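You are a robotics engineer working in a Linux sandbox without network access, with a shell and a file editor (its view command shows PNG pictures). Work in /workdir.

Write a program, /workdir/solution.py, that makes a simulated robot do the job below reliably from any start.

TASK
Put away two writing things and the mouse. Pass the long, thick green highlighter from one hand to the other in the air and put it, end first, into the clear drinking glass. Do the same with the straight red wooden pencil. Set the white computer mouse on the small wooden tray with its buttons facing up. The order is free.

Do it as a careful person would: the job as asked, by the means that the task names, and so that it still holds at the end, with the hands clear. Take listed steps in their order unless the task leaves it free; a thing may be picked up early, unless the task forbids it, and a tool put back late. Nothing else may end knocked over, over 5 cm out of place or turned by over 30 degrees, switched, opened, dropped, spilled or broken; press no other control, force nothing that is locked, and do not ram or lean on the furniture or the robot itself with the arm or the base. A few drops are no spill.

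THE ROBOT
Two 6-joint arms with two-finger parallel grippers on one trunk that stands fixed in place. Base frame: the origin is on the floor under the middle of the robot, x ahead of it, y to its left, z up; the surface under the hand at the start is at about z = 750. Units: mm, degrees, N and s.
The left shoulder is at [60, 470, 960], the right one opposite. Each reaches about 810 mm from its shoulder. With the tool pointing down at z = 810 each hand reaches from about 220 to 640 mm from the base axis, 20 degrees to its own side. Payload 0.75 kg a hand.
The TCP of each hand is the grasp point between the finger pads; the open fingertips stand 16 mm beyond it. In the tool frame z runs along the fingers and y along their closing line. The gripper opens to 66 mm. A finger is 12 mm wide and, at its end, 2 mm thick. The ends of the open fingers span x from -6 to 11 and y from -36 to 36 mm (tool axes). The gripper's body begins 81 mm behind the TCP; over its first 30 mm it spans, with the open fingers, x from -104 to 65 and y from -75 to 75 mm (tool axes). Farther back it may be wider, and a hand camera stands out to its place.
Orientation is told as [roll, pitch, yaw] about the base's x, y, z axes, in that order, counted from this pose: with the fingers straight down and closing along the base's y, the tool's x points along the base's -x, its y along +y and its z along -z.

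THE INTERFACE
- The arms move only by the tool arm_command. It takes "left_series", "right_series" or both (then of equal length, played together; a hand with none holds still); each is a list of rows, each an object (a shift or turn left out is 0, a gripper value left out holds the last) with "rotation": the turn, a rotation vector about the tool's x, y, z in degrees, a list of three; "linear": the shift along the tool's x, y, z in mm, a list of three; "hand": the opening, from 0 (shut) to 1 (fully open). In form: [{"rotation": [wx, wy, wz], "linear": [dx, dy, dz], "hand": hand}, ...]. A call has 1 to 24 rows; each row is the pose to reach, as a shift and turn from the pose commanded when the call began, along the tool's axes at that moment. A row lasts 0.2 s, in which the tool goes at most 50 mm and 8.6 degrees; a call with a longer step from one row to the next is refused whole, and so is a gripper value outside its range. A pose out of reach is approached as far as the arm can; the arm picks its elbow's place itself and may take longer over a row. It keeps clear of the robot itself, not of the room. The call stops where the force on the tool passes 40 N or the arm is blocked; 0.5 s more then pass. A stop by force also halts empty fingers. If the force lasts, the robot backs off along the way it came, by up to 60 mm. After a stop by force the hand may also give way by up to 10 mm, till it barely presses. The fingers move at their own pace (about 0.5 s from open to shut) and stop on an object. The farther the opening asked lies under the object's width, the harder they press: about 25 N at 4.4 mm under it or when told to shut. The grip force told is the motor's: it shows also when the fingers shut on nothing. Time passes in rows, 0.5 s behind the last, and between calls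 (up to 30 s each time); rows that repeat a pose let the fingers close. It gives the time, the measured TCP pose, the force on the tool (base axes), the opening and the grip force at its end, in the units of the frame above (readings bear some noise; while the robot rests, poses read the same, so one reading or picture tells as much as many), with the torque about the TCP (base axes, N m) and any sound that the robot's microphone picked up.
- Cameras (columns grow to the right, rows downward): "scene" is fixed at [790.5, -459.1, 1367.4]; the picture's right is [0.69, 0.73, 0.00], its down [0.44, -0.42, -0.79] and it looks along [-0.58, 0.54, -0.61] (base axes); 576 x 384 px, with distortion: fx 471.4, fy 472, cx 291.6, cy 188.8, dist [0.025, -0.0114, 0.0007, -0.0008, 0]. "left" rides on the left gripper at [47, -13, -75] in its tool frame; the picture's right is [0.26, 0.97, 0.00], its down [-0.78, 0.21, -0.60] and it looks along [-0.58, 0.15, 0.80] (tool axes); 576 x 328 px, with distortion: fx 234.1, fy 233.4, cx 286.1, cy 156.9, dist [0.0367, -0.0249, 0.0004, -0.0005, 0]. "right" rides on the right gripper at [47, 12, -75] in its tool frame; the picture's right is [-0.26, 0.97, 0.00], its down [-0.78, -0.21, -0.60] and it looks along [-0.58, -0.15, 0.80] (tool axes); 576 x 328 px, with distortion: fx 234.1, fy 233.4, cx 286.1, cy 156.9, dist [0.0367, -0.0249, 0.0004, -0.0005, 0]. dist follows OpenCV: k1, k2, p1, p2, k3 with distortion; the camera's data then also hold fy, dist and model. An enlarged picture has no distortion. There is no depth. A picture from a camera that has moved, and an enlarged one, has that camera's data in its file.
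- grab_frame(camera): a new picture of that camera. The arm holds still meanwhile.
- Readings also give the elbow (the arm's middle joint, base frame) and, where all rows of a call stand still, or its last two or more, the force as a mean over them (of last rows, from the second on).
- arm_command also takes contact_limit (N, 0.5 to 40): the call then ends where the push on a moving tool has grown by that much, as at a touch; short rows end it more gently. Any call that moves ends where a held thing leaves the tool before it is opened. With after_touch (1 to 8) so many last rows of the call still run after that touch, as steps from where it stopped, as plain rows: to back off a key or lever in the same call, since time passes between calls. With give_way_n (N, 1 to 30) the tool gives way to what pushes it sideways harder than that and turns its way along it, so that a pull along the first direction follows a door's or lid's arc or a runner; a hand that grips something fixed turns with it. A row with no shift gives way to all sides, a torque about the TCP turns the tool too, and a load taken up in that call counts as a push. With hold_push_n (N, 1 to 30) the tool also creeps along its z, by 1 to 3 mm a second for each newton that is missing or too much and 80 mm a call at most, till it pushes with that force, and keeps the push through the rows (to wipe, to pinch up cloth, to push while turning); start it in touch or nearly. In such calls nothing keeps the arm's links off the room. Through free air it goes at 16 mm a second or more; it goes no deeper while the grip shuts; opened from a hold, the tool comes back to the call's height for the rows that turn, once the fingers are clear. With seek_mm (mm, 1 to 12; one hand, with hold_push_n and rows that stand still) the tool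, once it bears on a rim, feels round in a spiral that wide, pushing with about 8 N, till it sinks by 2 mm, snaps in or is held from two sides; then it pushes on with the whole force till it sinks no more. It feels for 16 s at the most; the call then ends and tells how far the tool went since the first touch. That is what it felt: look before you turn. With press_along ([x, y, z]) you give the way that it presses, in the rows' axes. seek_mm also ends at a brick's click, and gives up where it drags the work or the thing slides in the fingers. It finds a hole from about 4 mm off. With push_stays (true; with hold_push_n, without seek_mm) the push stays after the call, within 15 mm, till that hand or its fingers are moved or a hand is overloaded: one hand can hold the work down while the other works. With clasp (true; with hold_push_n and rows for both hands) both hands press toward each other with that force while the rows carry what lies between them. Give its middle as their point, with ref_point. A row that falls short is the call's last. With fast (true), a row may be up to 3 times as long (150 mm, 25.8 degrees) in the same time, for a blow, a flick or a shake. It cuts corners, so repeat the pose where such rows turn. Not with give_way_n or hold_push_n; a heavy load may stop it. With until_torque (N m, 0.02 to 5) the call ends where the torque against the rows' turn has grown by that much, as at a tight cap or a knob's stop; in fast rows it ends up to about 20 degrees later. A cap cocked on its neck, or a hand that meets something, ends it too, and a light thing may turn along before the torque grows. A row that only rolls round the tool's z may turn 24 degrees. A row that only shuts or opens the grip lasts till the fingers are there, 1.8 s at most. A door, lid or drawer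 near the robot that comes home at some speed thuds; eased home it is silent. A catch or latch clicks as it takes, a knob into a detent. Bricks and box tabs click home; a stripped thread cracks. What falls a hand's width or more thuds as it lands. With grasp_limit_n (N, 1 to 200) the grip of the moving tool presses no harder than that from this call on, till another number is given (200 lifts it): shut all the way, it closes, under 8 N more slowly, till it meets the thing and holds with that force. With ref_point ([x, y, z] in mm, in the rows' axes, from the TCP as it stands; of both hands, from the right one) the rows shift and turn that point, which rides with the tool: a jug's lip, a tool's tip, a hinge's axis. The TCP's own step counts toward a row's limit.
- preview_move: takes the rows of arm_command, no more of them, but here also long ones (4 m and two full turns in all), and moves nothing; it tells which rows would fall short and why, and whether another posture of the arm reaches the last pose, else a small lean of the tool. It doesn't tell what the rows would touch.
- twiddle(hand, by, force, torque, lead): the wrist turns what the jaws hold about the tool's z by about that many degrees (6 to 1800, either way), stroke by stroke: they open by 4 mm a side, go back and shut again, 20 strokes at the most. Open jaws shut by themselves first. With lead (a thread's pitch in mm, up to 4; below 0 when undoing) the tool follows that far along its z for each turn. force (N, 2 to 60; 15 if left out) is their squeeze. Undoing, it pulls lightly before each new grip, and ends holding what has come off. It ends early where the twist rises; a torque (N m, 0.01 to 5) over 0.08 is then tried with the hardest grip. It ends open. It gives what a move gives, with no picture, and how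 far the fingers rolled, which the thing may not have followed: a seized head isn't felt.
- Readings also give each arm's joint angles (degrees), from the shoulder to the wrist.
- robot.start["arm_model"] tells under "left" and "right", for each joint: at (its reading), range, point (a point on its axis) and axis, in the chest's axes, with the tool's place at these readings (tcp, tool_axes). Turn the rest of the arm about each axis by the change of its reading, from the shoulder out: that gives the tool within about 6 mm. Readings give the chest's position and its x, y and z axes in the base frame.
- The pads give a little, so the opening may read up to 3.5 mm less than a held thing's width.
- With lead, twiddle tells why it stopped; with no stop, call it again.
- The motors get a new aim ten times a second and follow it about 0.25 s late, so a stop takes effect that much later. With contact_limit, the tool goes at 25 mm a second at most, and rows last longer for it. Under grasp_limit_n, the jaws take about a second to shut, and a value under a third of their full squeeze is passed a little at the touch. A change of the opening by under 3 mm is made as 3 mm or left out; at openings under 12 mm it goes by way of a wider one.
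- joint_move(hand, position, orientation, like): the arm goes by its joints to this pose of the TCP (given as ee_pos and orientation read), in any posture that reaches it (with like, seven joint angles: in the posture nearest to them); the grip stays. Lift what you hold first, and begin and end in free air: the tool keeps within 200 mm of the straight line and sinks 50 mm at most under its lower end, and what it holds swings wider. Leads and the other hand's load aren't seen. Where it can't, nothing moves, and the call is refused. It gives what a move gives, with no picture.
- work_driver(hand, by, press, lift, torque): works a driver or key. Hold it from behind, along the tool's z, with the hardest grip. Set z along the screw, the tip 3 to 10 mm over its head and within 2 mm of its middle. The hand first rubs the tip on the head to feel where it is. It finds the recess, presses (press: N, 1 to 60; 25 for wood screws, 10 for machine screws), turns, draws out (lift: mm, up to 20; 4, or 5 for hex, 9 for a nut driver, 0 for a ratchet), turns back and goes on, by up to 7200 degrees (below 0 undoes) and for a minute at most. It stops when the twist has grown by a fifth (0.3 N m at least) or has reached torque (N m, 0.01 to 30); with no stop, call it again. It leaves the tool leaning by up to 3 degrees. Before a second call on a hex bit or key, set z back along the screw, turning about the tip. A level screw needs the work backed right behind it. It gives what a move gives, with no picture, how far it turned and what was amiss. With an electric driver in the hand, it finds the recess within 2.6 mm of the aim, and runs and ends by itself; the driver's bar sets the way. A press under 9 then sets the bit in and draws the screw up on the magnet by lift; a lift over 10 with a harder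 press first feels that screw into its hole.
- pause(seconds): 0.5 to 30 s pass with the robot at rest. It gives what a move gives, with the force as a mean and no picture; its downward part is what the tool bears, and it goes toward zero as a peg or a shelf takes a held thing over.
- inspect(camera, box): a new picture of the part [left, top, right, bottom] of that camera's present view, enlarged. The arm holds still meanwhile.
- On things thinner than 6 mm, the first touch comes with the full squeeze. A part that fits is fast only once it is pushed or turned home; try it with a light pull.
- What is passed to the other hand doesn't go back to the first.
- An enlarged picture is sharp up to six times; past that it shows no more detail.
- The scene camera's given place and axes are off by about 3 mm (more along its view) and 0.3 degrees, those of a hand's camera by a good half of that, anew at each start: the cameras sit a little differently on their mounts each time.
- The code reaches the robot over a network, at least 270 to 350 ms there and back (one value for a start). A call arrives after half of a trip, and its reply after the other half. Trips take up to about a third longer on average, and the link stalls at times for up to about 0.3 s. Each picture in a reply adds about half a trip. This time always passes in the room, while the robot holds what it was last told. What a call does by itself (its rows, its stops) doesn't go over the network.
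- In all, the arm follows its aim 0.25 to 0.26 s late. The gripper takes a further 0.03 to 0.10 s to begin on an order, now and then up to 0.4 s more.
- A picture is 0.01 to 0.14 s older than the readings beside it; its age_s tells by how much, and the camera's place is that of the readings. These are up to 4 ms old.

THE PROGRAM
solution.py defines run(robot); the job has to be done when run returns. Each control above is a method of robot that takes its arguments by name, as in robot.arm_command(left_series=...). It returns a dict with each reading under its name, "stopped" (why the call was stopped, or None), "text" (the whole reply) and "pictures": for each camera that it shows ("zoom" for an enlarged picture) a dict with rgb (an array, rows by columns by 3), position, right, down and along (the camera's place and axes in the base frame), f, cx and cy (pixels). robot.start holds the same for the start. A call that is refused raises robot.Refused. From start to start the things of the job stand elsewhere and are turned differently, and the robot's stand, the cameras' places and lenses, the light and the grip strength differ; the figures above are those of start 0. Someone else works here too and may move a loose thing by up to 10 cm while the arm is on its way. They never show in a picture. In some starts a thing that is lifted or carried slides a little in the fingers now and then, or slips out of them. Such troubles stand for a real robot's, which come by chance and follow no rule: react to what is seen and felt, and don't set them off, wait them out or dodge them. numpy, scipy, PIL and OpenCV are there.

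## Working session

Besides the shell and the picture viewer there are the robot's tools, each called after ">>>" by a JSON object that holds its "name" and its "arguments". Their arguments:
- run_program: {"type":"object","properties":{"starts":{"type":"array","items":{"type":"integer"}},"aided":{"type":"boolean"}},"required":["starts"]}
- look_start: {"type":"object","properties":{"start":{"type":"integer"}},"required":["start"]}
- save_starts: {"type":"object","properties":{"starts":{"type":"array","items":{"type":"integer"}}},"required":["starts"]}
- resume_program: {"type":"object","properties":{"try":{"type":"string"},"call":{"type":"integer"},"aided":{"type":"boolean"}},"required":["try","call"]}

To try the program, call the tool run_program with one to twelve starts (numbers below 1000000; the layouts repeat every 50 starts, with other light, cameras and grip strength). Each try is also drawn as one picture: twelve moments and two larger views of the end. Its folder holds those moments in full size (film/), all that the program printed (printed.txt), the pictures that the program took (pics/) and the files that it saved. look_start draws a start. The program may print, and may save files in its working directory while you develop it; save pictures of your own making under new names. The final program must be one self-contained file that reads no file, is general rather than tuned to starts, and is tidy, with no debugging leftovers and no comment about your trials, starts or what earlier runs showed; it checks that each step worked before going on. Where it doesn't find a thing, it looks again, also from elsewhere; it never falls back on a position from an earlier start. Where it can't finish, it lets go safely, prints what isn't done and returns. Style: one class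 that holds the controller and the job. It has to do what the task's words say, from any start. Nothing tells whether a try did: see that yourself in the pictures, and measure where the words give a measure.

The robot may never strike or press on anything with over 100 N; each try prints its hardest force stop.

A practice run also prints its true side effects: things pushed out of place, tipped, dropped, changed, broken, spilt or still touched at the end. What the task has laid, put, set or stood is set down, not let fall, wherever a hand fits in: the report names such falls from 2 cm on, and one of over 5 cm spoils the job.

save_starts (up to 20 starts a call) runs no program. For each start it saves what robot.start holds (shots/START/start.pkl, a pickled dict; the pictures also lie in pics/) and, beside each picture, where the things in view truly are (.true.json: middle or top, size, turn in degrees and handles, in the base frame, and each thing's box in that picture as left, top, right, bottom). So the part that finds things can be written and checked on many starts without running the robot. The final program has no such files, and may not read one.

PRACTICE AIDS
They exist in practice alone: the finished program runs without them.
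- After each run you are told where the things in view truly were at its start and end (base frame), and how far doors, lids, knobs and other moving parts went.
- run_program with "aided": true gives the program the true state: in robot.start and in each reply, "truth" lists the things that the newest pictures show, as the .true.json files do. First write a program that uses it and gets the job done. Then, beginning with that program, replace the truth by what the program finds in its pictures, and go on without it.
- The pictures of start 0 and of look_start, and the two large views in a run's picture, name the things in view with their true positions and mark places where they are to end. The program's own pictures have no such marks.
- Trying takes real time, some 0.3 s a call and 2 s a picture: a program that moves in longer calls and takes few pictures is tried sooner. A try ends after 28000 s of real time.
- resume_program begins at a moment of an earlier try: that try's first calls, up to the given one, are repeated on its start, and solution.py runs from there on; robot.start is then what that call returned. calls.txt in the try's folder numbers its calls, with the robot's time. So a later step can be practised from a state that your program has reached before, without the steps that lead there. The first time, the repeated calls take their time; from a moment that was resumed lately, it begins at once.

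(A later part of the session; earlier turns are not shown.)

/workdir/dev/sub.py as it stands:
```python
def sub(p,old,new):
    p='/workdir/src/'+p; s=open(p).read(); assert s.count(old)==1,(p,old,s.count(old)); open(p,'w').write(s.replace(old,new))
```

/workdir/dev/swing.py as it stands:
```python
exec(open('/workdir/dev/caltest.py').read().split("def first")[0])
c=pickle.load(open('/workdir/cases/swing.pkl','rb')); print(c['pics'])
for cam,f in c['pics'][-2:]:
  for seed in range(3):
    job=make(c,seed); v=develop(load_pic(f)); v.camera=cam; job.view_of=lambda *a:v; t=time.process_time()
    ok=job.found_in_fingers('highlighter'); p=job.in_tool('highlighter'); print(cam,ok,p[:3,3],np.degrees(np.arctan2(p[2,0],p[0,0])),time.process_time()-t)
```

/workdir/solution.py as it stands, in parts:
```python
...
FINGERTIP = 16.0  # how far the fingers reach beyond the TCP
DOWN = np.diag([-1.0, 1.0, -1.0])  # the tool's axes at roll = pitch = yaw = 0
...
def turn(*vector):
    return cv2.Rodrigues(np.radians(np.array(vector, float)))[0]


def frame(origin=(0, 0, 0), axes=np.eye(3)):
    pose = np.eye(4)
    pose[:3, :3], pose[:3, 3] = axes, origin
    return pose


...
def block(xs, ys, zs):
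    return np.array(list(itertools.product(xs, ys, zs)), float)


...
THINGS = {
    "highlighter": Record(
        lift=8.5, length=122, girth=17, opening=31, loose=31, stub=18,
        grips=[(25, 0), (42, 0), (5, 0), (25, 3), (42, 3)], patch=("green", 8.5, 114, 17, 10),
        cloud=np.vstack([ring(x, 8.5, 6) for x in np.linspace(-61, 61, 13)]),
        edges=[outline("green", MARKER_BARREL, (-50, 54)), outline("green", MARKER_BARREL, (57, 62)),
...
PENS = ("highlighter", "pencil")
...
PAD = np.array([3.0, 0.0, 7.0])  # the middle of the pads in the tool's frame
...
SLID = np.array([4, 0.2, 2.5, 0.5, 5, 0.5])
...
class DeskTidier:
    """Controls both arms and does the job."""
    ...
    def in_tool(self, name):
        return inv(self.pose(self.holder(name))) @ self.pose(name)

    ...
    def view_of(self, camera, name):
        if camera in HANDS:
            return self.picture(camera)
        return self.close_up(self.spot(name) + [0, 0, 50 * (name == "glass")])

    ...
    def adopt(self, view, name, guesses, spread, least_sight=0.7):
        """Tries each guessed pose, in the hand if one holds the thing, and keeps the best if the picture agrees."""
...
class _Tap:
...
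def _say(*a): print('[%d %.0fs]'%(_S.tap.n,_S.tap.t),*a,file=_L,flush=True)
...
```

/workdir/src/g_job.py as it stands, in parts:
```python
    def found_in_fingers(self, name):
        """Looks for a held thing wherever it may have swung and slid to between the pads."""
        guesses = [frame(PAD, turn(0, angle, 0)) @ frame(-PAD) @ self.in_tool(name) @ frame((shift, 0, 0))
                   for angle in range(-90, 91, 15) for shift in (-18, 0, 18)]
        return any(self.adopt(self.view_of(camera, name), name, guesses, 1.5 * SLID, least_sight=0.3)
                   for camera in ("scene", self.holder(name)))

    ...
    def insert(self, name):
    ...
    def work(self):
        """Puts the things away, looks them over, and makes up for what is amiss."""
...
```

View /workdir/dev/a.png

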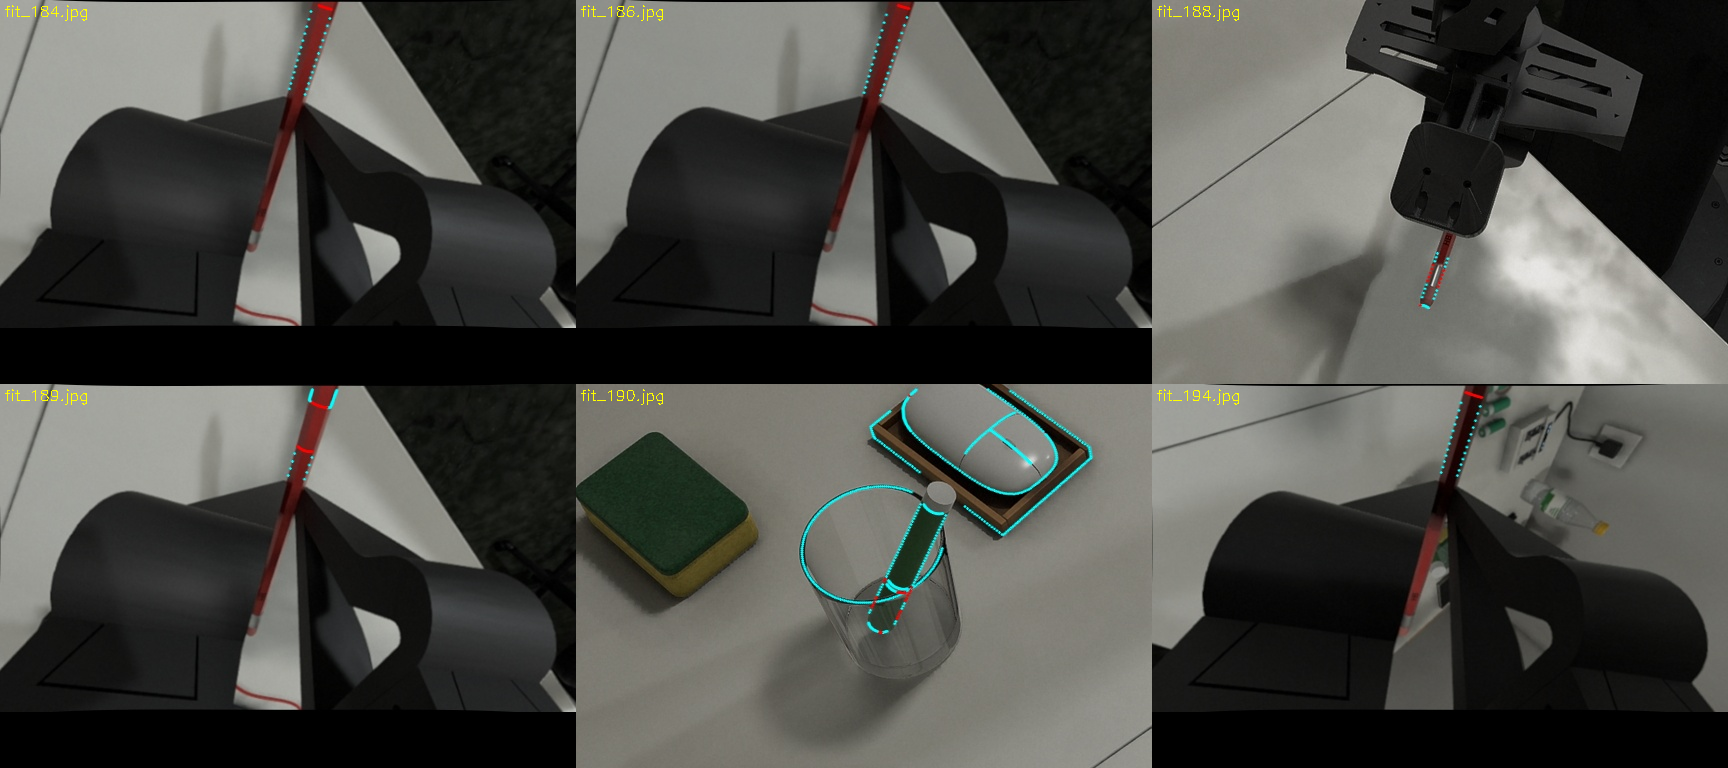

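```bash
cd /workdir && python3 - <<'EOF'
import sys; sys.path.insert(0,'dev')
from sub import sub
sub('g_job.py','''        """Looks for a held thing wherever it may have swung and slid to between the pads."""
        guesses = [frame(PAD, turn(0, angle, 0)) @ frame(-PAD) @ self.in_tool(name) @ frame((shift, 0, 0))
                   for angle in range(-90, 91, 15) for shift in (-18, 0, 18)]
        return any(self.adopt(self.view_of(camera, name), name, guesses, 1.5 * SLID, least_sight=0.3)
''','''        """Looks for a held thing at each angle to which it may have swung between the pads."""
        guesses = [frame(PAD, turn(0, angle, 0)) @ frame(-PAD) @ self.in_tool(name) for angle in range(-90, 91, 15)]
        return any(self.adopt(self.view_of(camera, name), name, guesses, 2.5 * SLID, least_sight=0.3)
''')
EOF
python3 dev/swing.py
cat > dev/swing_test.py <<'EOF'

# makes the belief of the held pens wrong, as after a swing
def run(robot):
    _S.tap=_Tap(robot); job=DeskTidier(_S.tap)
    rng=np.random.default_rng(int(abs(robot.start['left_ee_pos'][0])*10)+1)
    order=list(PENS); rng.shuffle(order); stages=dict(zip(order,('pick','passed')))
    def corrupt(name,angle):
        a=job.anchors[name]; a.rest=frame(axes=turn(0,angle,0))@a.rest; _say('NOTE swing',name,angle); stages[name]=None
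    grasps=job.grasps
    def g(name):
        if stages.get(name)!='pick': yield from grasps(name); return
        thing=THINGS[name]; corners=block((-6,6),(-thing.opening/2-2,thing.opening/2+2),[0])
        for flip,pitch in itertools.product((0,180),(-42,42)):
            axes=turn(0,0,flip)@turn(0,pitch,0)@DOWN; x=25 if flip else -25
            if axes[0,2]*x>0: continue
            tips=np.array([x,0,0])+axes[:,2]*((corners@axes[2]).max()-thing.lift)/axes[2,2]
            yield 0,frame(tips-axes@(PAD[0],0,FINGERTIP),axes)
        for c,p in grasps(name): yield c+8,p
    job.grasps=g
    pick=job.pick
    def p(name,hand,grasp):
        pick(name,hand,grasp)
        if stages.get(name)=='pick':
            t=job.in_tool(name); corrupt(name,np.degrees(np.arctan(t[2,0]/t[0,0])))
    job.pick=p
    ho=job.hand_over
    def h(name):
        ho(name)
        if stages.get(name)=='passed': corrupt(name,rng.choice([-40,40]))
    job.hand_over=h
    job.put_mouse=lambda:job.done.add('mouse')
    ch=job.check_home
    job.check_home=lambda n,c: None if n=='mouse' else ch(n,c)
    try:
        job.work()
    except Exception:
        _say(traceback.format_exc()); print(traceback.format_exc()[-600:])
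    pickle.dump(_S.tap.log,open('log.pkl','wb'))
EOF
./build.sh; cat dev/swing_test.py >> solution.py
```

```text
[('left', '/workdir/runs/028_start171/pics/123_left.png'), ('scene', '/workdir/runs/028_start171/pics/124_zoom.png'), ('left', '/workdir/runs/028_start171/pics/126_left.png'), ('scene', '/workdir/runs/028_start171/pics/128_zoom.png')]
left True [-10.6  -0.1  29.9] -47.930214640945444 0.698110578
left True [-10.6  -0.1  29.9] -47.929882986362436 0.6846229079999999
left True [-10.6  -0.1  29.9] -47.93028288498625 0.6806485450000004
scene True [-12.2   0.3  30.2] -48.08024206819816 0.7917701720000001
scene True [-12.2   0.3  30.2] -48.079843726189324 0.834642085
scene True [-12.2   0.3  30.2] -48.08003852918641 0.865212799
```

>>> {"name": "run_program", "arguments": {"starts": [314,317,318,319,322,323,325,326], "aided": true}}

```text
start 314: the program ran to its end; ended at 504 s after 241 calls; force stops 0; side effects: none; picture: runs/030_start314/film.png
truly, at the start (base frame, mm): highlighter middle [454.0, 330.0, 758.0], turned 143.0 degrees; drinking glass middle [489.0, -177.0, 796.0], turned -8.0 degrees; pencil middle [376.0, 192.0, 754.0], turned 176.0 degrees; computer mouse middle [428.0, 68.0, 761.0], turned 132.0 degrees; wooden tray middle [350.0, -148.0, 756.0], turned -32.0 degrees; main mouse button middle [412.0, 36.0, 761.0], slid to -0.0 (shut 0.0, open 1.0); menu mouse button middle [395.0, 56.0, 761.0], slid to -0.0 (shut 0.0, open 1.0); sponge middle [590.0, -200.0, 766.0]
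truly, at the end (base frame, mm): highlighter middle [492.0, -197.0, 820.0], turned 112.0 degrees; drinking glass middle [489.0, -181.0, 796.0], turned -2.0 degrees; pencil middle [483.0, -207.0, 833.0], turned 108.0 degrees; computer mouse middle [428.0, 68.0, 761.0], turned 132.0 degrees; wooden tray middle [350.0, -148.0, 756.0], turned -32.0 degrees; patch lead middle [543.0, 429.0, 753.0]; recorder record key middle [605.0, 434.0, 806.0], slid to -0.0 (shut 0.0, open 3.0); patch lead plug middle [547.0, 548.0, 755.0], turned -171.0 degrees; recorder play key middle [605.0, 407.0, 806.0], slid to -0.0 (shut 0.0, open 3.0); recorder rewind key middle [605.0, 380.0, 806.0], slid to -0.0 (shut 0.0, open 3.0); recorder forward key middle [605.0, 353.0, 806.0], slid to -0.0 (shut 0.0, open 3.0); patch lead plug middle [531.0, 307.0, 755.0], turned -11.0 degrees; recorder stop key middle [605.0, 326.0, 806.0], slid to -0.0 (shut 0.0, open 3.0); usb stick middle [571.0, 633.0, 754.0], turned -70.0 degrees
truly, parts that move: main mouse button slides from 0 (shut) to 1 (open) mm: -0 at the start, -0 to -0 on the way, -0 at the end; menu mouse button slides from 0 (shut) to 1 (open) mm: -0 at the start, -0 to -0 on the way, -0 at the end; recorder record key slides from 0 (shut) to 3 (open) mm: -0 at the start, -0 to -0 on the way, -0 at the end; recorder play key slides from 0 (shut) to 3 (open) mm: -0 at the start, -0 to -0 on the way, -0 at the end; recorder rewind key slides from 0 (shut) to 3 (open) mm: -0 at the start, -0 to -0 on the way, -0 at the end; recorder forward key slides from 0 (shut) to 3 (open) mm: -0 at the start, -0 to -0 on the way, -0 at the end; recorder stop key slides from 0 (shut) to 3 (open) mm: -0 at the start, -0 to -0 on the way, -0 at the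 end; recorder lid turns from 0 (shut) to 95 (open) degrees: -0 at the start, -0 to -0 on the way, -0 at the end
the pencil is not seen at the glass
All three things are put away.

start 317: the program ran to its end; ended at 857 s after 406 calls; force stops 0; side effects: glass tipped; glass was pushed out of place; picture: runs/030_start317/film.png
truly, at the start (base frame, mm): highlighter middle [402.0, 310.0, 758.0], turned -97.0 degrees; drinking glass middle [475.0, -184.0, 796.0], turned -175.0 degrees; pencil middle [285.0, 257.0, 754.0], turned -84.0 degrees; computer mouse middle [452.0, 49.0, 761.0], turned 101.0 degrees; wooden tray middle [346.0, -72.0, 756.0], turned -175.0 degrees; main mouse button middle [423.0, 30.0, 761.0], slid to -0.0 (shut 0.0, open 1.0); scroll wheel middle [425.0, 44.0, 763.0], turned to -0.0 degrees (shut 0.0, open 360.0); menu mouse button middle [417.0, 56.0, 761.0], slid to -0.0 (shut 0.0, open 1.0); patch lead plug middle [531.0, 307.0, 755.0], turned -11.0 degrees; recorder stop key middle [605.0, 326.0, 806.0], slid to -0.0 (shut 0.0, open 3.0); cassette middle [565.0, 200.0, 756.0], turned -87.0 degrees; recorder forward key middle [605.0, 353.0, 806.0], slid to -0.0 (shut 0.0, open 3.0); sponge middle [590.0, -200.0, 766.0]; recorder rewind key middle [605.0, 380.0, 806.0], slid to -0.0 (shut 0.0, open 3.0); recorder play key middle [605.0, 407.0, 806.0], slid to -0.0 (shut 0.0, open 3.0); patch lead middle [543.0, 429.0, 753.0]
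truly, at the end (base frame, mm): highlighter middle [348.0, -214.0, 761.0], turned 19.0 degrees; drinking glass middle [378.0, -206.0, 787.0], turned -93.0 degrees; pencil middle [355.0, -2.0, 754.0], turned -180.0 degrees; computer mouse middle [452.0, 49.0, 761.0], turned 101.0 degrees; wooden tray middle [346.0, -72.0, 756.0], turned -175.0 degrees; patch lead middle [543.0, 429.0, 753.0]; recorder record key middle [605.0, 434.0, 806.0], slid to -0.0 (shut 0.0, open 3.0); patch lead plug middle [547.0, 548.0, 755.0], turned -171.0 degrees; recorder play key middle [605.0, 407.0, 806.0], slid to -0.0 (shut 0.0, open 3.0); recorder rewind key middle [605.0, 380.0, 806.0], slid to -0.0 (shut 0.0, open 3.0); recorder forward key middle [605.0, 353.0, 806.0], slid to -0.0 (shut 0.0, open 3.0); patch lead plug middle [531.0, 307.0, 755.0], turned -11.0 degrees; recorder stop key middle [605.0, 326.0, 806.0], slid to -0.0 (shut 0.0, open 3.0)
truly, parts that move: main mouse button slides from 0 (shut) to 1 (open) mm: -0 at the start, -0 to -0 on the way, -0 at the end; scroll wheel turns from 0 (shut) to 360 (open) degrees: -0 at the start, -0 to -0 on the way, -0 at the end; menu mouse button slides from 0 (shut) to 1 (open) mm: -0 at the start, -0 to -0 on the way, -0 at the end; recorder stop key slides from 0 (shut) to 3 (open) mm: -0 at the start, -0 to -0 on the way, -0 at the end; recorder forward key slides from 0 (shut) to 3 (open) mm: -0 at the start, -0 to -0 on the way, -0 at the end; recorder rewind key slides from 0 (shut) to 3 (open) mm: -0 at the start, -0 to -0 on the way, -0 at the end; recorder play key slides from 0 (shut) to 3 (open) mm: -0 at the start, -0 to -0 on the way, -0 at the end; recorder record key slides from 0 (shut) to 3 (open) mm: -0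 at the start, -0 to -0 on the way, -0 at the end
the highlighter has shifted in the fingers
the pencil is not seen at the glass
the right hand has no clear way
the right hand has no clear way
the right hand has no clear way
the glass is not where it was expected
the glass is not where it was expected
the glass is nowhere to be seen
ine 1461, in views
    yield self.view_of(camera, home)
          ~~~~~~~~~~~~^^^^^^^^^^^^^^
  File "solution.py", line 971, in view_of
    return self.close_up(self.spot(name) + [0, 0, 50 * (name == "glass")])
                         ~~~~~~~~~^^^^^^
  File "solution.py", line 573, in spot
    return self.pose(name)[:3, 3]
           ~~~~~~~~~^^^^^^
  File "solution.py", line 570, in pose
    return self.locate(name, self.mean)[0]
           ~~~~~~~~~~~^^^^^^^^^^^^^^^^^
  File "solution.py", line 558, in locate
    anchor = self.anchors[name]
             ~~~~~~~~~~~~^^^^^^
KeyError: 'glass'

start 318: the program ran to its end; ended at 454 s after 213 calls; force stops 0; side effects: none; picture: runs/030_start318/film.png
truly, at the start (base frame, mm): highlighter middle [471.0, 235.0, 758.0], turned 74.0 degrees; drinking glass middle [413.0, -153.0, 796.0], turned -5.0 degrees; pencil middle [309.0, 104.0, 754.0], turned -141.0 degrees; computer mouse middle [314.0, -151.0, 761.0], turned 167.0 degrees; wooden tray middle [360.0, -276.0, 756.0], turned -11.0 degrees; scroll wheel middle [308.0, -178.0, 763.0], turned to -0.0 degrees (shut 0.0, open 360.0); main mouse button middle [320.0, -186.0, 761.0], slid to -0.0 (shut 0.0, open 1.0); menu mouse button middle [294.0, -180.0, 761.0], slid to -0.0 (shut 0.0, open 1.0); cassette middle [565.0, 150.0, 756.0], turned -87.0 degrees; patch lead plug middle [531.0, 257.0, 755.0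], turned -11.0 degrees; recorder stop key middle [605.0, 276.0, 806.0], slid to -0.0 (shut 0.0, open 3.0); sponge middle [590.0, -250.0, 766.0]; recorder forward key middle [605.0, 303.0, 806.0], slid to -0.0 (shut 0.0, open 3.0); recorder rewind key middle [605.0, 330.0, 806.0], slid to -0.0 (shut 0.0, open 3.0); recorder play key middle [605.0, 357.0, 806.0], slid to -0.0 (shut 0.0, open 3.0); patch lead middle [543.0, 379.0, 753.0]
truly, at the end (base frame, mm): highlighter middle [404.0, -141.0, 819.0], turned -58.0 degrees; drinking glass middle [413.0, -153.0, 796.0], turned -5.0 degrees; pencil middle [425.0, -177.0, 833.0], turned -36.0 degrees; computer mouse middle [314.0, -151.0, 761.0], turned 167.0 degrees; wooden tray middle [360.0, -276.0, 756.0], turned -11.0 degrees; patch lead middle [543.0, 379.0, 753.0]; main mouse button middle [320.0, -186.0, 761.0], slid to -0.0 (shut 0.0, open 1.0); scroll wheel middle [308.0, -178.0, 763.0], turned to -0.0 degrees (shut 0.0, open 360.0); menu mouse button middle [294.0, -180.0, 761.0], slid to -0.0 (shut 0.0, open 1.0)
truly, parts that move: scroll wheel turns from 0 (shut) to 360 (open) degrees: -0 at the start, -0 to -0 on the way, -0 at the end; main mouse button slides from 0 (shut) to 1 (open) mm: -0 at the start, -0 to -0 on the way, -0 at the end; menu mouse button slides from 0 (shut) to 1 (open) mm: -0 at the start, -0 to -0 on the way, -0 at the end; recorder stop key slides from 0 (shut) to 3 (open) mm: -0 at the start, -0 to -0 on the way, -0 at the end; recorder forward key slides from 0 (shut) to 3 (open) mm: -0 at the start, -0 to -0 on the way, -0 at the end; recorder rewind key slides from 0 (shut) to 3 (open) mm: -0 at the start, -0 to -0 on the way, -0 at the end; recorder play key slides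 from 0 (shut) to 3 (open) mm: -0 at the start, -0 to -0 on the way, -0 at the end; recorder record key slides from 0 (shut) to 3 (open) mm: -0 at the start, -0 to -0 on the way, -0 at the end
the highlighter is not where it was expected
the pencil has shifted in the fingers
All three things are put away.

start 319: the program ran to its end; ended at 525 s after 256 calls; force stops 0; side effects: none; picture: runs/030_start319/film.png
truly, at the start (base frame, mm): highlighter middle [466.0, 146.0, 758.0], turned -50.0 degrees; drinking glass middle [531.0, -215.0, 796.0], turned -107.0 degrees; pencil middle [382.0, 214.0, 754.0], turned -96.0 degrees; computer mouse middle [397.0, -5.0, 761.0], turned -143.0 degrees; wooden tray middle [381.0, -269.0, 756.0], turned 148.0 degrees; menu mouse button middle [406.0, -39.0, 761.0], slid to -0.0 (shut 0.0, open 1.0); main mouse button middle [427.0, -23.0, 761.0], slid to -0.0 (shut 0.0, open 1.0); sponge middle [640.0, -300.0, 766.0]
truly, at the end (base frame, mm): highlighter middle [531.0, -207.0, 816.0], turned 130.0 degrees; drinking glass middle [535.0, -214.0, 796.0], turned -103.0 degrees; pencil middle [531.0, -189.0, 832.0], turned -50.0 degrees; computer mouse middle [397.0, -5.0, 761.0], turned -143.0 degrees; wooden tray middle [381.0, -269.0, 756.0], turned 148.0 degrees; patch lead plug middle [597.0, 448.0, 755.0], turned -171.0 degrees
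truly, parts that move: menu mouse button slides from 0 (shut) to 1 (open) mm: -0 at the start, -0 to -0 on the way, -0 at the end; main mouse button slides from 0 (shut) to 1 (open) mm: -0 at the start, -0 to -0 on the way, -0 at the end; recorder stop key slides from 0 (shut) to 3 (open) mm: -0 at the start, -0 to -0 on the way, -0 at the end; recorder forward key slides from 0 (shut) to 3 (open) mm: -0 at the start, -0 to -0 on the way, -0 at the end; recorder rewind key slides from 0 (shut) to 3 (open) mm: -0 at the start, -0 to -0 on the way, -0 at the end; recorder play key slides from 0 (shut) to 3 (open) mm: -0 at the start, -0 to -0 on the way, -0 at the end; recorder record key slides from 0 (shut) to 3 (open) mm: -0 at the start, -0 to -0 on the way, -0 at the end; recorder lid turns from 0 (shut) to 95 (open) degrees: -0 at the start, -0 to -0 on the way, -0 at the end
the pencil is not seen at the glass
All three things are put away.

start 322: the program ran to its end; ended at 1335 s after 662 calls; force stops 0; side effects: glass tipped; glass was pushed out of place; picture: runs/030_start322/film.png
truly, at the start (base frame, mm): highlighter middle [490.0, 137.0, 758.0], turned -121.0 degrees; drinking glass middle [561.0, -29.0, 796.0], turned 148.0 degrees; pencil middle [418.0, 308.0, 754.0], turned 44.0 degrees; computer mouse middle [393.0, 8.0, 761.0], turned 134.0 degrees; wooden tray middle [403.0, -227.0, 756.0], turned 79.0 degrees; menu mouse button middle [360.0, -5.0, 761.0], slid to -0.0 (shut 0.0, open 1.0); main mouse button middle [379.0, -24.0, 761.0], slid to -0.0 (shut 0.0, open 1.0)
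truly, at the end (base frame, mm): highlighter middle [570.0, -136.0, 761.0], turned -90.0 degrees; drinking glass middle [566.0, -107.0, 787.0], turned 177.0 degrees; pencil middle [394.0, -5.0, 772.0], turned -61.0 degrees; computer mouse middle [393.0, 8.0, 761.0], turned 134.0 degrees; wooden tray middle [403.0, -227.0, 756.0], turned 79.0 degrees; patch lead plug middle [597.0, 498.0, 755.0], turned -171.0 degrees
truly, parts that move: menu mouse button slides from 0 (shut) to 1 (open) mm: -0 at the start, -0 to -0 on the way, -0 at the end; main mouse button slides from 0 (shut) to 1 (open) mm: -0 at the start, -0 to -0 on the way, -0 at the end; scroll wheel turns from 0 (shut) to 360 (open) degrees: -0 at the start, -0 to -0 on the way, -0 at the end; recorder stop key slides from 0 (shut) to 3 (open) mm: -0 at the start, -0 to -0 on the way, -0 at the end; recorder forward key slides from 0 (shut) to 3 (open) mm: -0 at the start, -0 to -0 on the way, -0 at the end; recorder rewind key slides from 0 (shut) to 3 (open) mm: -0 at the start, -0 to -0 on the way, -0 at the end; recorder play key slides from 0 (shut) to 3 (open) mm: -0 at the start, -0 to -0 on the way, -0 at the end; recorder record key slides from 0 (shut) to 3 (open) mm: -0 at the start, -0 to -0 on the way, -0 at the end
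the highlighter has shifted in the fingers
the glass is not where it was expected
the glass is nowhere to be seen
the glass is nowhere to be seen
the glass is nowhere to be seen
the glass is nowhere to be seen
the glass is nowhere to be seen
the glass is nowhere to be seen
ine 1461, in views
    yield self.view_of(camera, home)
          ~~~~~~~~~~~~^^^^^^^^^^^^^^
  File "solution.py", line 971, in view_of
    return self.close_up(self.spot(name) + [0, 0, 50 * (name == "glass")])
                         ~~~~~~~~~^^^^^^
  File "solution.py", line 573, in spot
    return self.pose(name)[:3, 3]
           ~~~~~~~~~^^^^^^
  File "solution.py", line 570, in pose
    return self.locate(name, self.mean)[0]
           ~~~~~~~~~~~^^^^^^^^^^^^^^^^^
  File "solution.py", line 558, in locate
    anchor = self.anchors[name]
             ~~~~~~~~~~~~^^^^^^
KeyError: 'glass'

start 323: the program ran to its end; ended at 412 s after 200 calls; force stops 0; side effects: none; picture: runs/030_start323/film.png
truly, at the start (base frame, mm): highlighter middle [487.0, 255.0, 758.0], turned 101.0 degrees; drinking glass middle [568.0, -115.0, 796.0], turned 53.0 degrees; pencil middle [383.0, 251.0, 754.0], turned -122.0 degrees; computer mouse middle [447.0, -18.0, 761.0], turned -25.0 degrees; wooden tray middle [481.0, -256.0, 756.0], turned 27.0 degrees; scroll wheel middle [459.0, 7.0, 763.0], turned to -0.0 degrees (shut 0.0, open 360.0); main mouse button middle [448.0, 17.0, 761.0], slid to -0.0 (shut 0.0, open 1.0); menu mouse button middle [473.0, 6.0, 761.0], slid to -0.0 (shut 0.0, open 1.0); patch lead plug middle [581.0, 257.0, 755.0], turned -11.0 degrees; recorder stop key middle [655.0, 276.0, 806.0], slid to -0.0 (shut 0.0, open 3.0); cassette middle [615.0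, 150.0, 756.0], turned -87.0 degrees; recorder forward key middle [655.0, 303.0, 806.0], slid to -0.0 (shut 0.0, open 3.0); recorder rewind key middle [655.0, 330.0, 806.0], slid to -0.0 (shut 0.0, open 3.0); recorder play key middle [655.0, 357.0, 806.0], slid to -0.0 (shut 0.0, open 3.0); patch lead middle [593.0, 379.0, 753.0]; recorder record key middle [655.0, 384.0, 806.0], slid to -0.0 (shut 0.0, open 3.0)
truly, at the end (base frame, mm): highlighter middle [556.0, -105.0, 820.0], turned -32.0 degrees; drinking glass middle [568.0, -115.0, 796.0], turned 53.0 degrees; pencil middle [588.0, -129.0, 832.0], turned -14.0 degrees; computer mouse middle [447.0, -18.0, 761.0], turned -25.0 degrees; wooden tray middle [481.0, -256.0, 756.0], turned 27.0 degrees; patch lead middle [593.0, 379.0, 753.0]
truly, parts that move: scroll wheel turns from 0 (shut) to 360 (open) degrees: -0 at the start, -0 to -0 on the way, -0 at the end; main mouse button slides from 0 (shut) to 1 (open) mm: -0 at the start, -0 to -0 on the way, -0 at the end; menu mouse button slides from 0 (shut) to 1 (open) mm: -0 at the start, -0 to -0 on the way, -0 at the end; recorder stop key slides from 0 (shut) to 3 (open) mm: -0 at the start, -0 to -0 on the way, -0 at the end; recorder forward key slides from 0 (shut) to 3 (open) mm: -0 at the start, -0 to -0 on the way, -0 at the end; recorder rewind key slides from 0 (shut) to 3 (open) mm: -0 at the start, -0 to -0 on the way, -0 at the end; recorder play key slides from 0 (shut) to 3 (open) mm: -0 at the start, -0 to -0 on the way, -0 at the end; recorder record key slides from 0 (shut) to 3 (open) mm: -0 at the start, -0 to -0 on the way, -0 at the end
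the right hand can't get there in a straight line
the pencil has shifted in the fingers
All three things are put away.

start 325: the program ran to its end; ended at 643 s after 310 calls; force stops 0; side effects: none; picture: runs/030_start325/film.png
truly, at the start (base frame, mm): highlighter middle [444.0, 106.0, 758.0], turned -165.0 degrees; drinking glass middle [486.0, -135.0, 796.0], turned -51.0 degrees; pencil middle [344.0, 218.0, 754.0], turned -150.0 degrees; computer mouse middle [409.0, 0.0, 761.0], turned 45.0 degrees; wooden tray middle [335.0, -312.0, 756.0], turned 139.0 degrees; main mouse button middle [376.0, 14.0, 761.0], slid to -0.0 (shut 0.0, open 1.0); menu mouse button middle [395.0, 32.0, 761.0], slid to -0.0 (shut 0.0, open 1.0); patch lead plug middle [531.0, 207.0, 755.0], turned -11.0 degrees; cassette middle [565.0, 100.0, 756.0], turned -87.0 degrees; recorder stop key middle [605.0, 226.0, 806.0], slid to -0.0 (shut 0.0, open 3.0)
truly, at the end (base frame, mm): highlighter middle [522.0, -152.0, 816.0], turned -178.0 degrees; drinking glass middle [513.0, -156.0, 796.0], turned -49.0 degrees; pencil middle [527.0, -184.0, 840.0], turned -34.0 degrees; computer mouse middle [409.0, 0.0, 761.0], turned 45.0 degrees; wooden tray middle [335.0, -312.0, 756.0], turned 139.0 degrees; sponge middle [590.0, -300.0, 766.0]; main mouse button middle [376.0, 14.0, 761.0], slid to -0.0 (shut 0.0, open 1.0); scroll wheel middle [389.0, 20.0, 763.0], turned to -0.0 degrees (shut 0.0, open 360.0); menu mouse button middle [395.0, 32.0, 761.0], slid to -0.0 (shut 0.0, open 1.0); rechargeable battery middle [700.0, -90.0, 757.0], turned -90.0 degrees; rechargeable battery middle [700.0, -60.0, 757.0], turned -90.0 degrees; rechargeable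 battery middle [700.0, -30.0, 757.0], turned -90.0 degrees; rechargeable battery middle [700.0, 0.0, 757.0], turned -90.0 degrees; cassette middle [565.0, 100.0, 756.0], turned -87.0 degrees; patch lead plug middle [547.0, 448.0, 755.0], turned -171.0 degrees; patch lead middle [543.0, 329.0, 753.0]
truly, parts that move: main mouse button slides from 0 (shut) to 1 (open) mm: -0 at the start, -0 to -0 on the way, -0 at the end; menu mouse button slides from 0 (shut) to 1 (open) mm: -0 at the start, -0 to -0 on the way, -0 at the end; recorder stop key slides from 0 (shut) to 3 (open) mm: -0 at the start, -0 to -0 on the way, -0 at the end; recorder record key slides from 0 (shut) to 3 (open) mm: -0 at the start, -0 to -0 on the way, -0 at the end; recorder play key slides from 0 (shut) to 3 (open) mm: -0 at the start, -0 to -0 on the way, -0 at the end; scroll wheel turns from 0 (shut) to 360 (open) degrees: -0 at the start, -0 to -0 on the way, -0 at the end; recorder forward key slides from 0 (shut) to 3 (open) mm: -0 at the start, -0 to -0 on the way, -0 at the end; recorder rewind key slides from 0 (shut) to 3 (open) mm: -0 at the start, -0 to -0 on the way, -0 at the end
the highlighter has shifted in the fingers
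the pencil is not seen at the glass
the pencil is not where it was expected
All three things are put away.

start 326: the program ran to its end; ended at 5953 s after 2594 calls; force stops 0; side effects: glass tipped; glass was pushed out of place; picture: runs/030_start326/film.png
truly, at the start (base frame, mm): highlighter middle [465.0, 179.0, 758.0], turned -30.0 degrees; drinking glass middle [515.0, -126.0, 796.0], turned -132.0 degrees; pencil middle [421.0, 31.0, 754.0], turned -35.0 degrees; computer mouse middle [377.0, -134.0, 761.0], turned 85.0 degrees; wooden tray middle [415.0, -277.0, 756.0], turned 57.0 degrees; main mouse button middle [343.0, -144.0, 761.0], slid to -0.0 (shut 0.0, open 1.0); scroll wheel middle [349.0, -131.0, 763.0], turned to -0.0 degrees (shut 0.0, open 360.0); menu mouse button middle [346.0, -118.0, 761.0], slid to -0.0 (shut 0.0, open 1.0); cassette middle [615.0, 100.0, 756.0], turned -87.0 degrees; patch lead plug middle [581.0, 207.0, 755.0], turned -11.0 degrees; recorder stop key middle [655.0, 226.0, 806.0], slid to -0.0 (shut 0.0, open 3.0); sponge middle [640.0, -300.0, 766.0]; recorder forward key middle [655.0, 253.0, 806.0], slid to -0.0 (shut 0.0, open 3.0); recorder rewind key middle [655.0, 280.0, 806.0], slid to -0.0 (shut 0.0, open 3.0); recorder play key middle [655.0, 307.0, 806.0], slid to -0.0 (shut 0.0, open 3.0); patch lead middle [593.0, 329.0, 753.0]
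truly, at the end (base frame, mm): highlighter middle [375.0, 6.0, 758.0], turned -60.0 degrees; drinking glass middle [597.0, -175.0, 788.0], turned -121.0 degrees; pencil middle [421.0, 31.0, 754.0], turned -35.0 degrees; computer mouse middle [377.0, -134.0, 761.0], turned 85.0 degrees; wooden tray middle [415.0, -277.0, 756.0], turned 57.0 degrees; patch lead plug middle [597.0, 448.0, 755.0], turned -171.0 degrees
truly, parts that move: main mouse button slides from 0 (shut) to 1 (open) mm: -0 at the start, -0 to -0 on the way, -0 at the end; scroll wheel turns from 0 (shut) to 360 (open) degrees: -0 at the start, -0 to -0 on the way, -0 at the end; menu mouse button slides from 0 (shut) to 1 (open) mm: -0 at the start, -0 to -0 on the way, -0 at the end; recorder stop key slides from 0 (shut) to 3 (open) mm: -0 at the start, -0 to -0 on the way, -0 at the end; recorder forward key slides from 0 (shut) to 3 (open) mm: -0 at the start, -0 to -0 on the way, -0 at the end; recorder rewind key slides from 0 (shut) to 3 (open) mm: -0 at the start, -0 to -0 on the way, -0 at the end; recorder play key slides from 0 (shut) to 3 (open) mm: -0 at the start, -0 to -0 on the way, -0 at the end; recorder record key slides from 0 (shut) to 3 (open) mm: -0 at the start, -0 to -0 on the way, -0 at the end
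the highlighter has left the left hand
the glass is not where it was expected
the glass is not where it was expected
the glass is nowhere to be seen
the glass is nowhere to be seen
the glass is nowhere to be seen
the glass is nowhere to be seen
the glass is nowhere to be seen
the glass is nowhere to be seen
the glass is nowhere to be seen
the glass is nowhere to be seen
the glass is nowhere to be seen
the glass is nowhere to be seen
the glass is nowhere to be seen
the glass is nowhere to be seen
the glass is nowhere to be seen
the glass is nowhere to be seen
the glass is nowhere to be seen
the glass is nowhere to be seen
the glass is nowhere to be seen
the glass is nowhere to be seen
the glass is nowhere to be seen
the glass is nowhere to be seen
the glass is nowhere to be seen
the glass is nowhere to be seen
the glass is nowhere to be seen
the glass is nowhere to be seen
the glass is nowhere to be seen
Not done: highlighter, pencil
```

```bash
cd /workdir; ls; wc -l src/*; ls runs | tail -20
```

```text
__pycache__
build.sh
cases
dev
pics
runs
shots
solution.py
src
start0
  101 src/a_geometry.py
  139 src/b_shapes.py
  165 src/c_pictures.py
  274 src/d_body.py
  269 src/e_moving.py
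  189 src/f_seeing.py
  393 src/g_job.py
 1530 total
029_start170
029_start171
029_start210
029_start300
029_start301
029_start302
029_start305
029_start306
029_start308
029_start309
029_start312
029_start313
030_start314
030_start317
030_start318
030_start319
030_start322
030_start323
030_start325
030_start326
```

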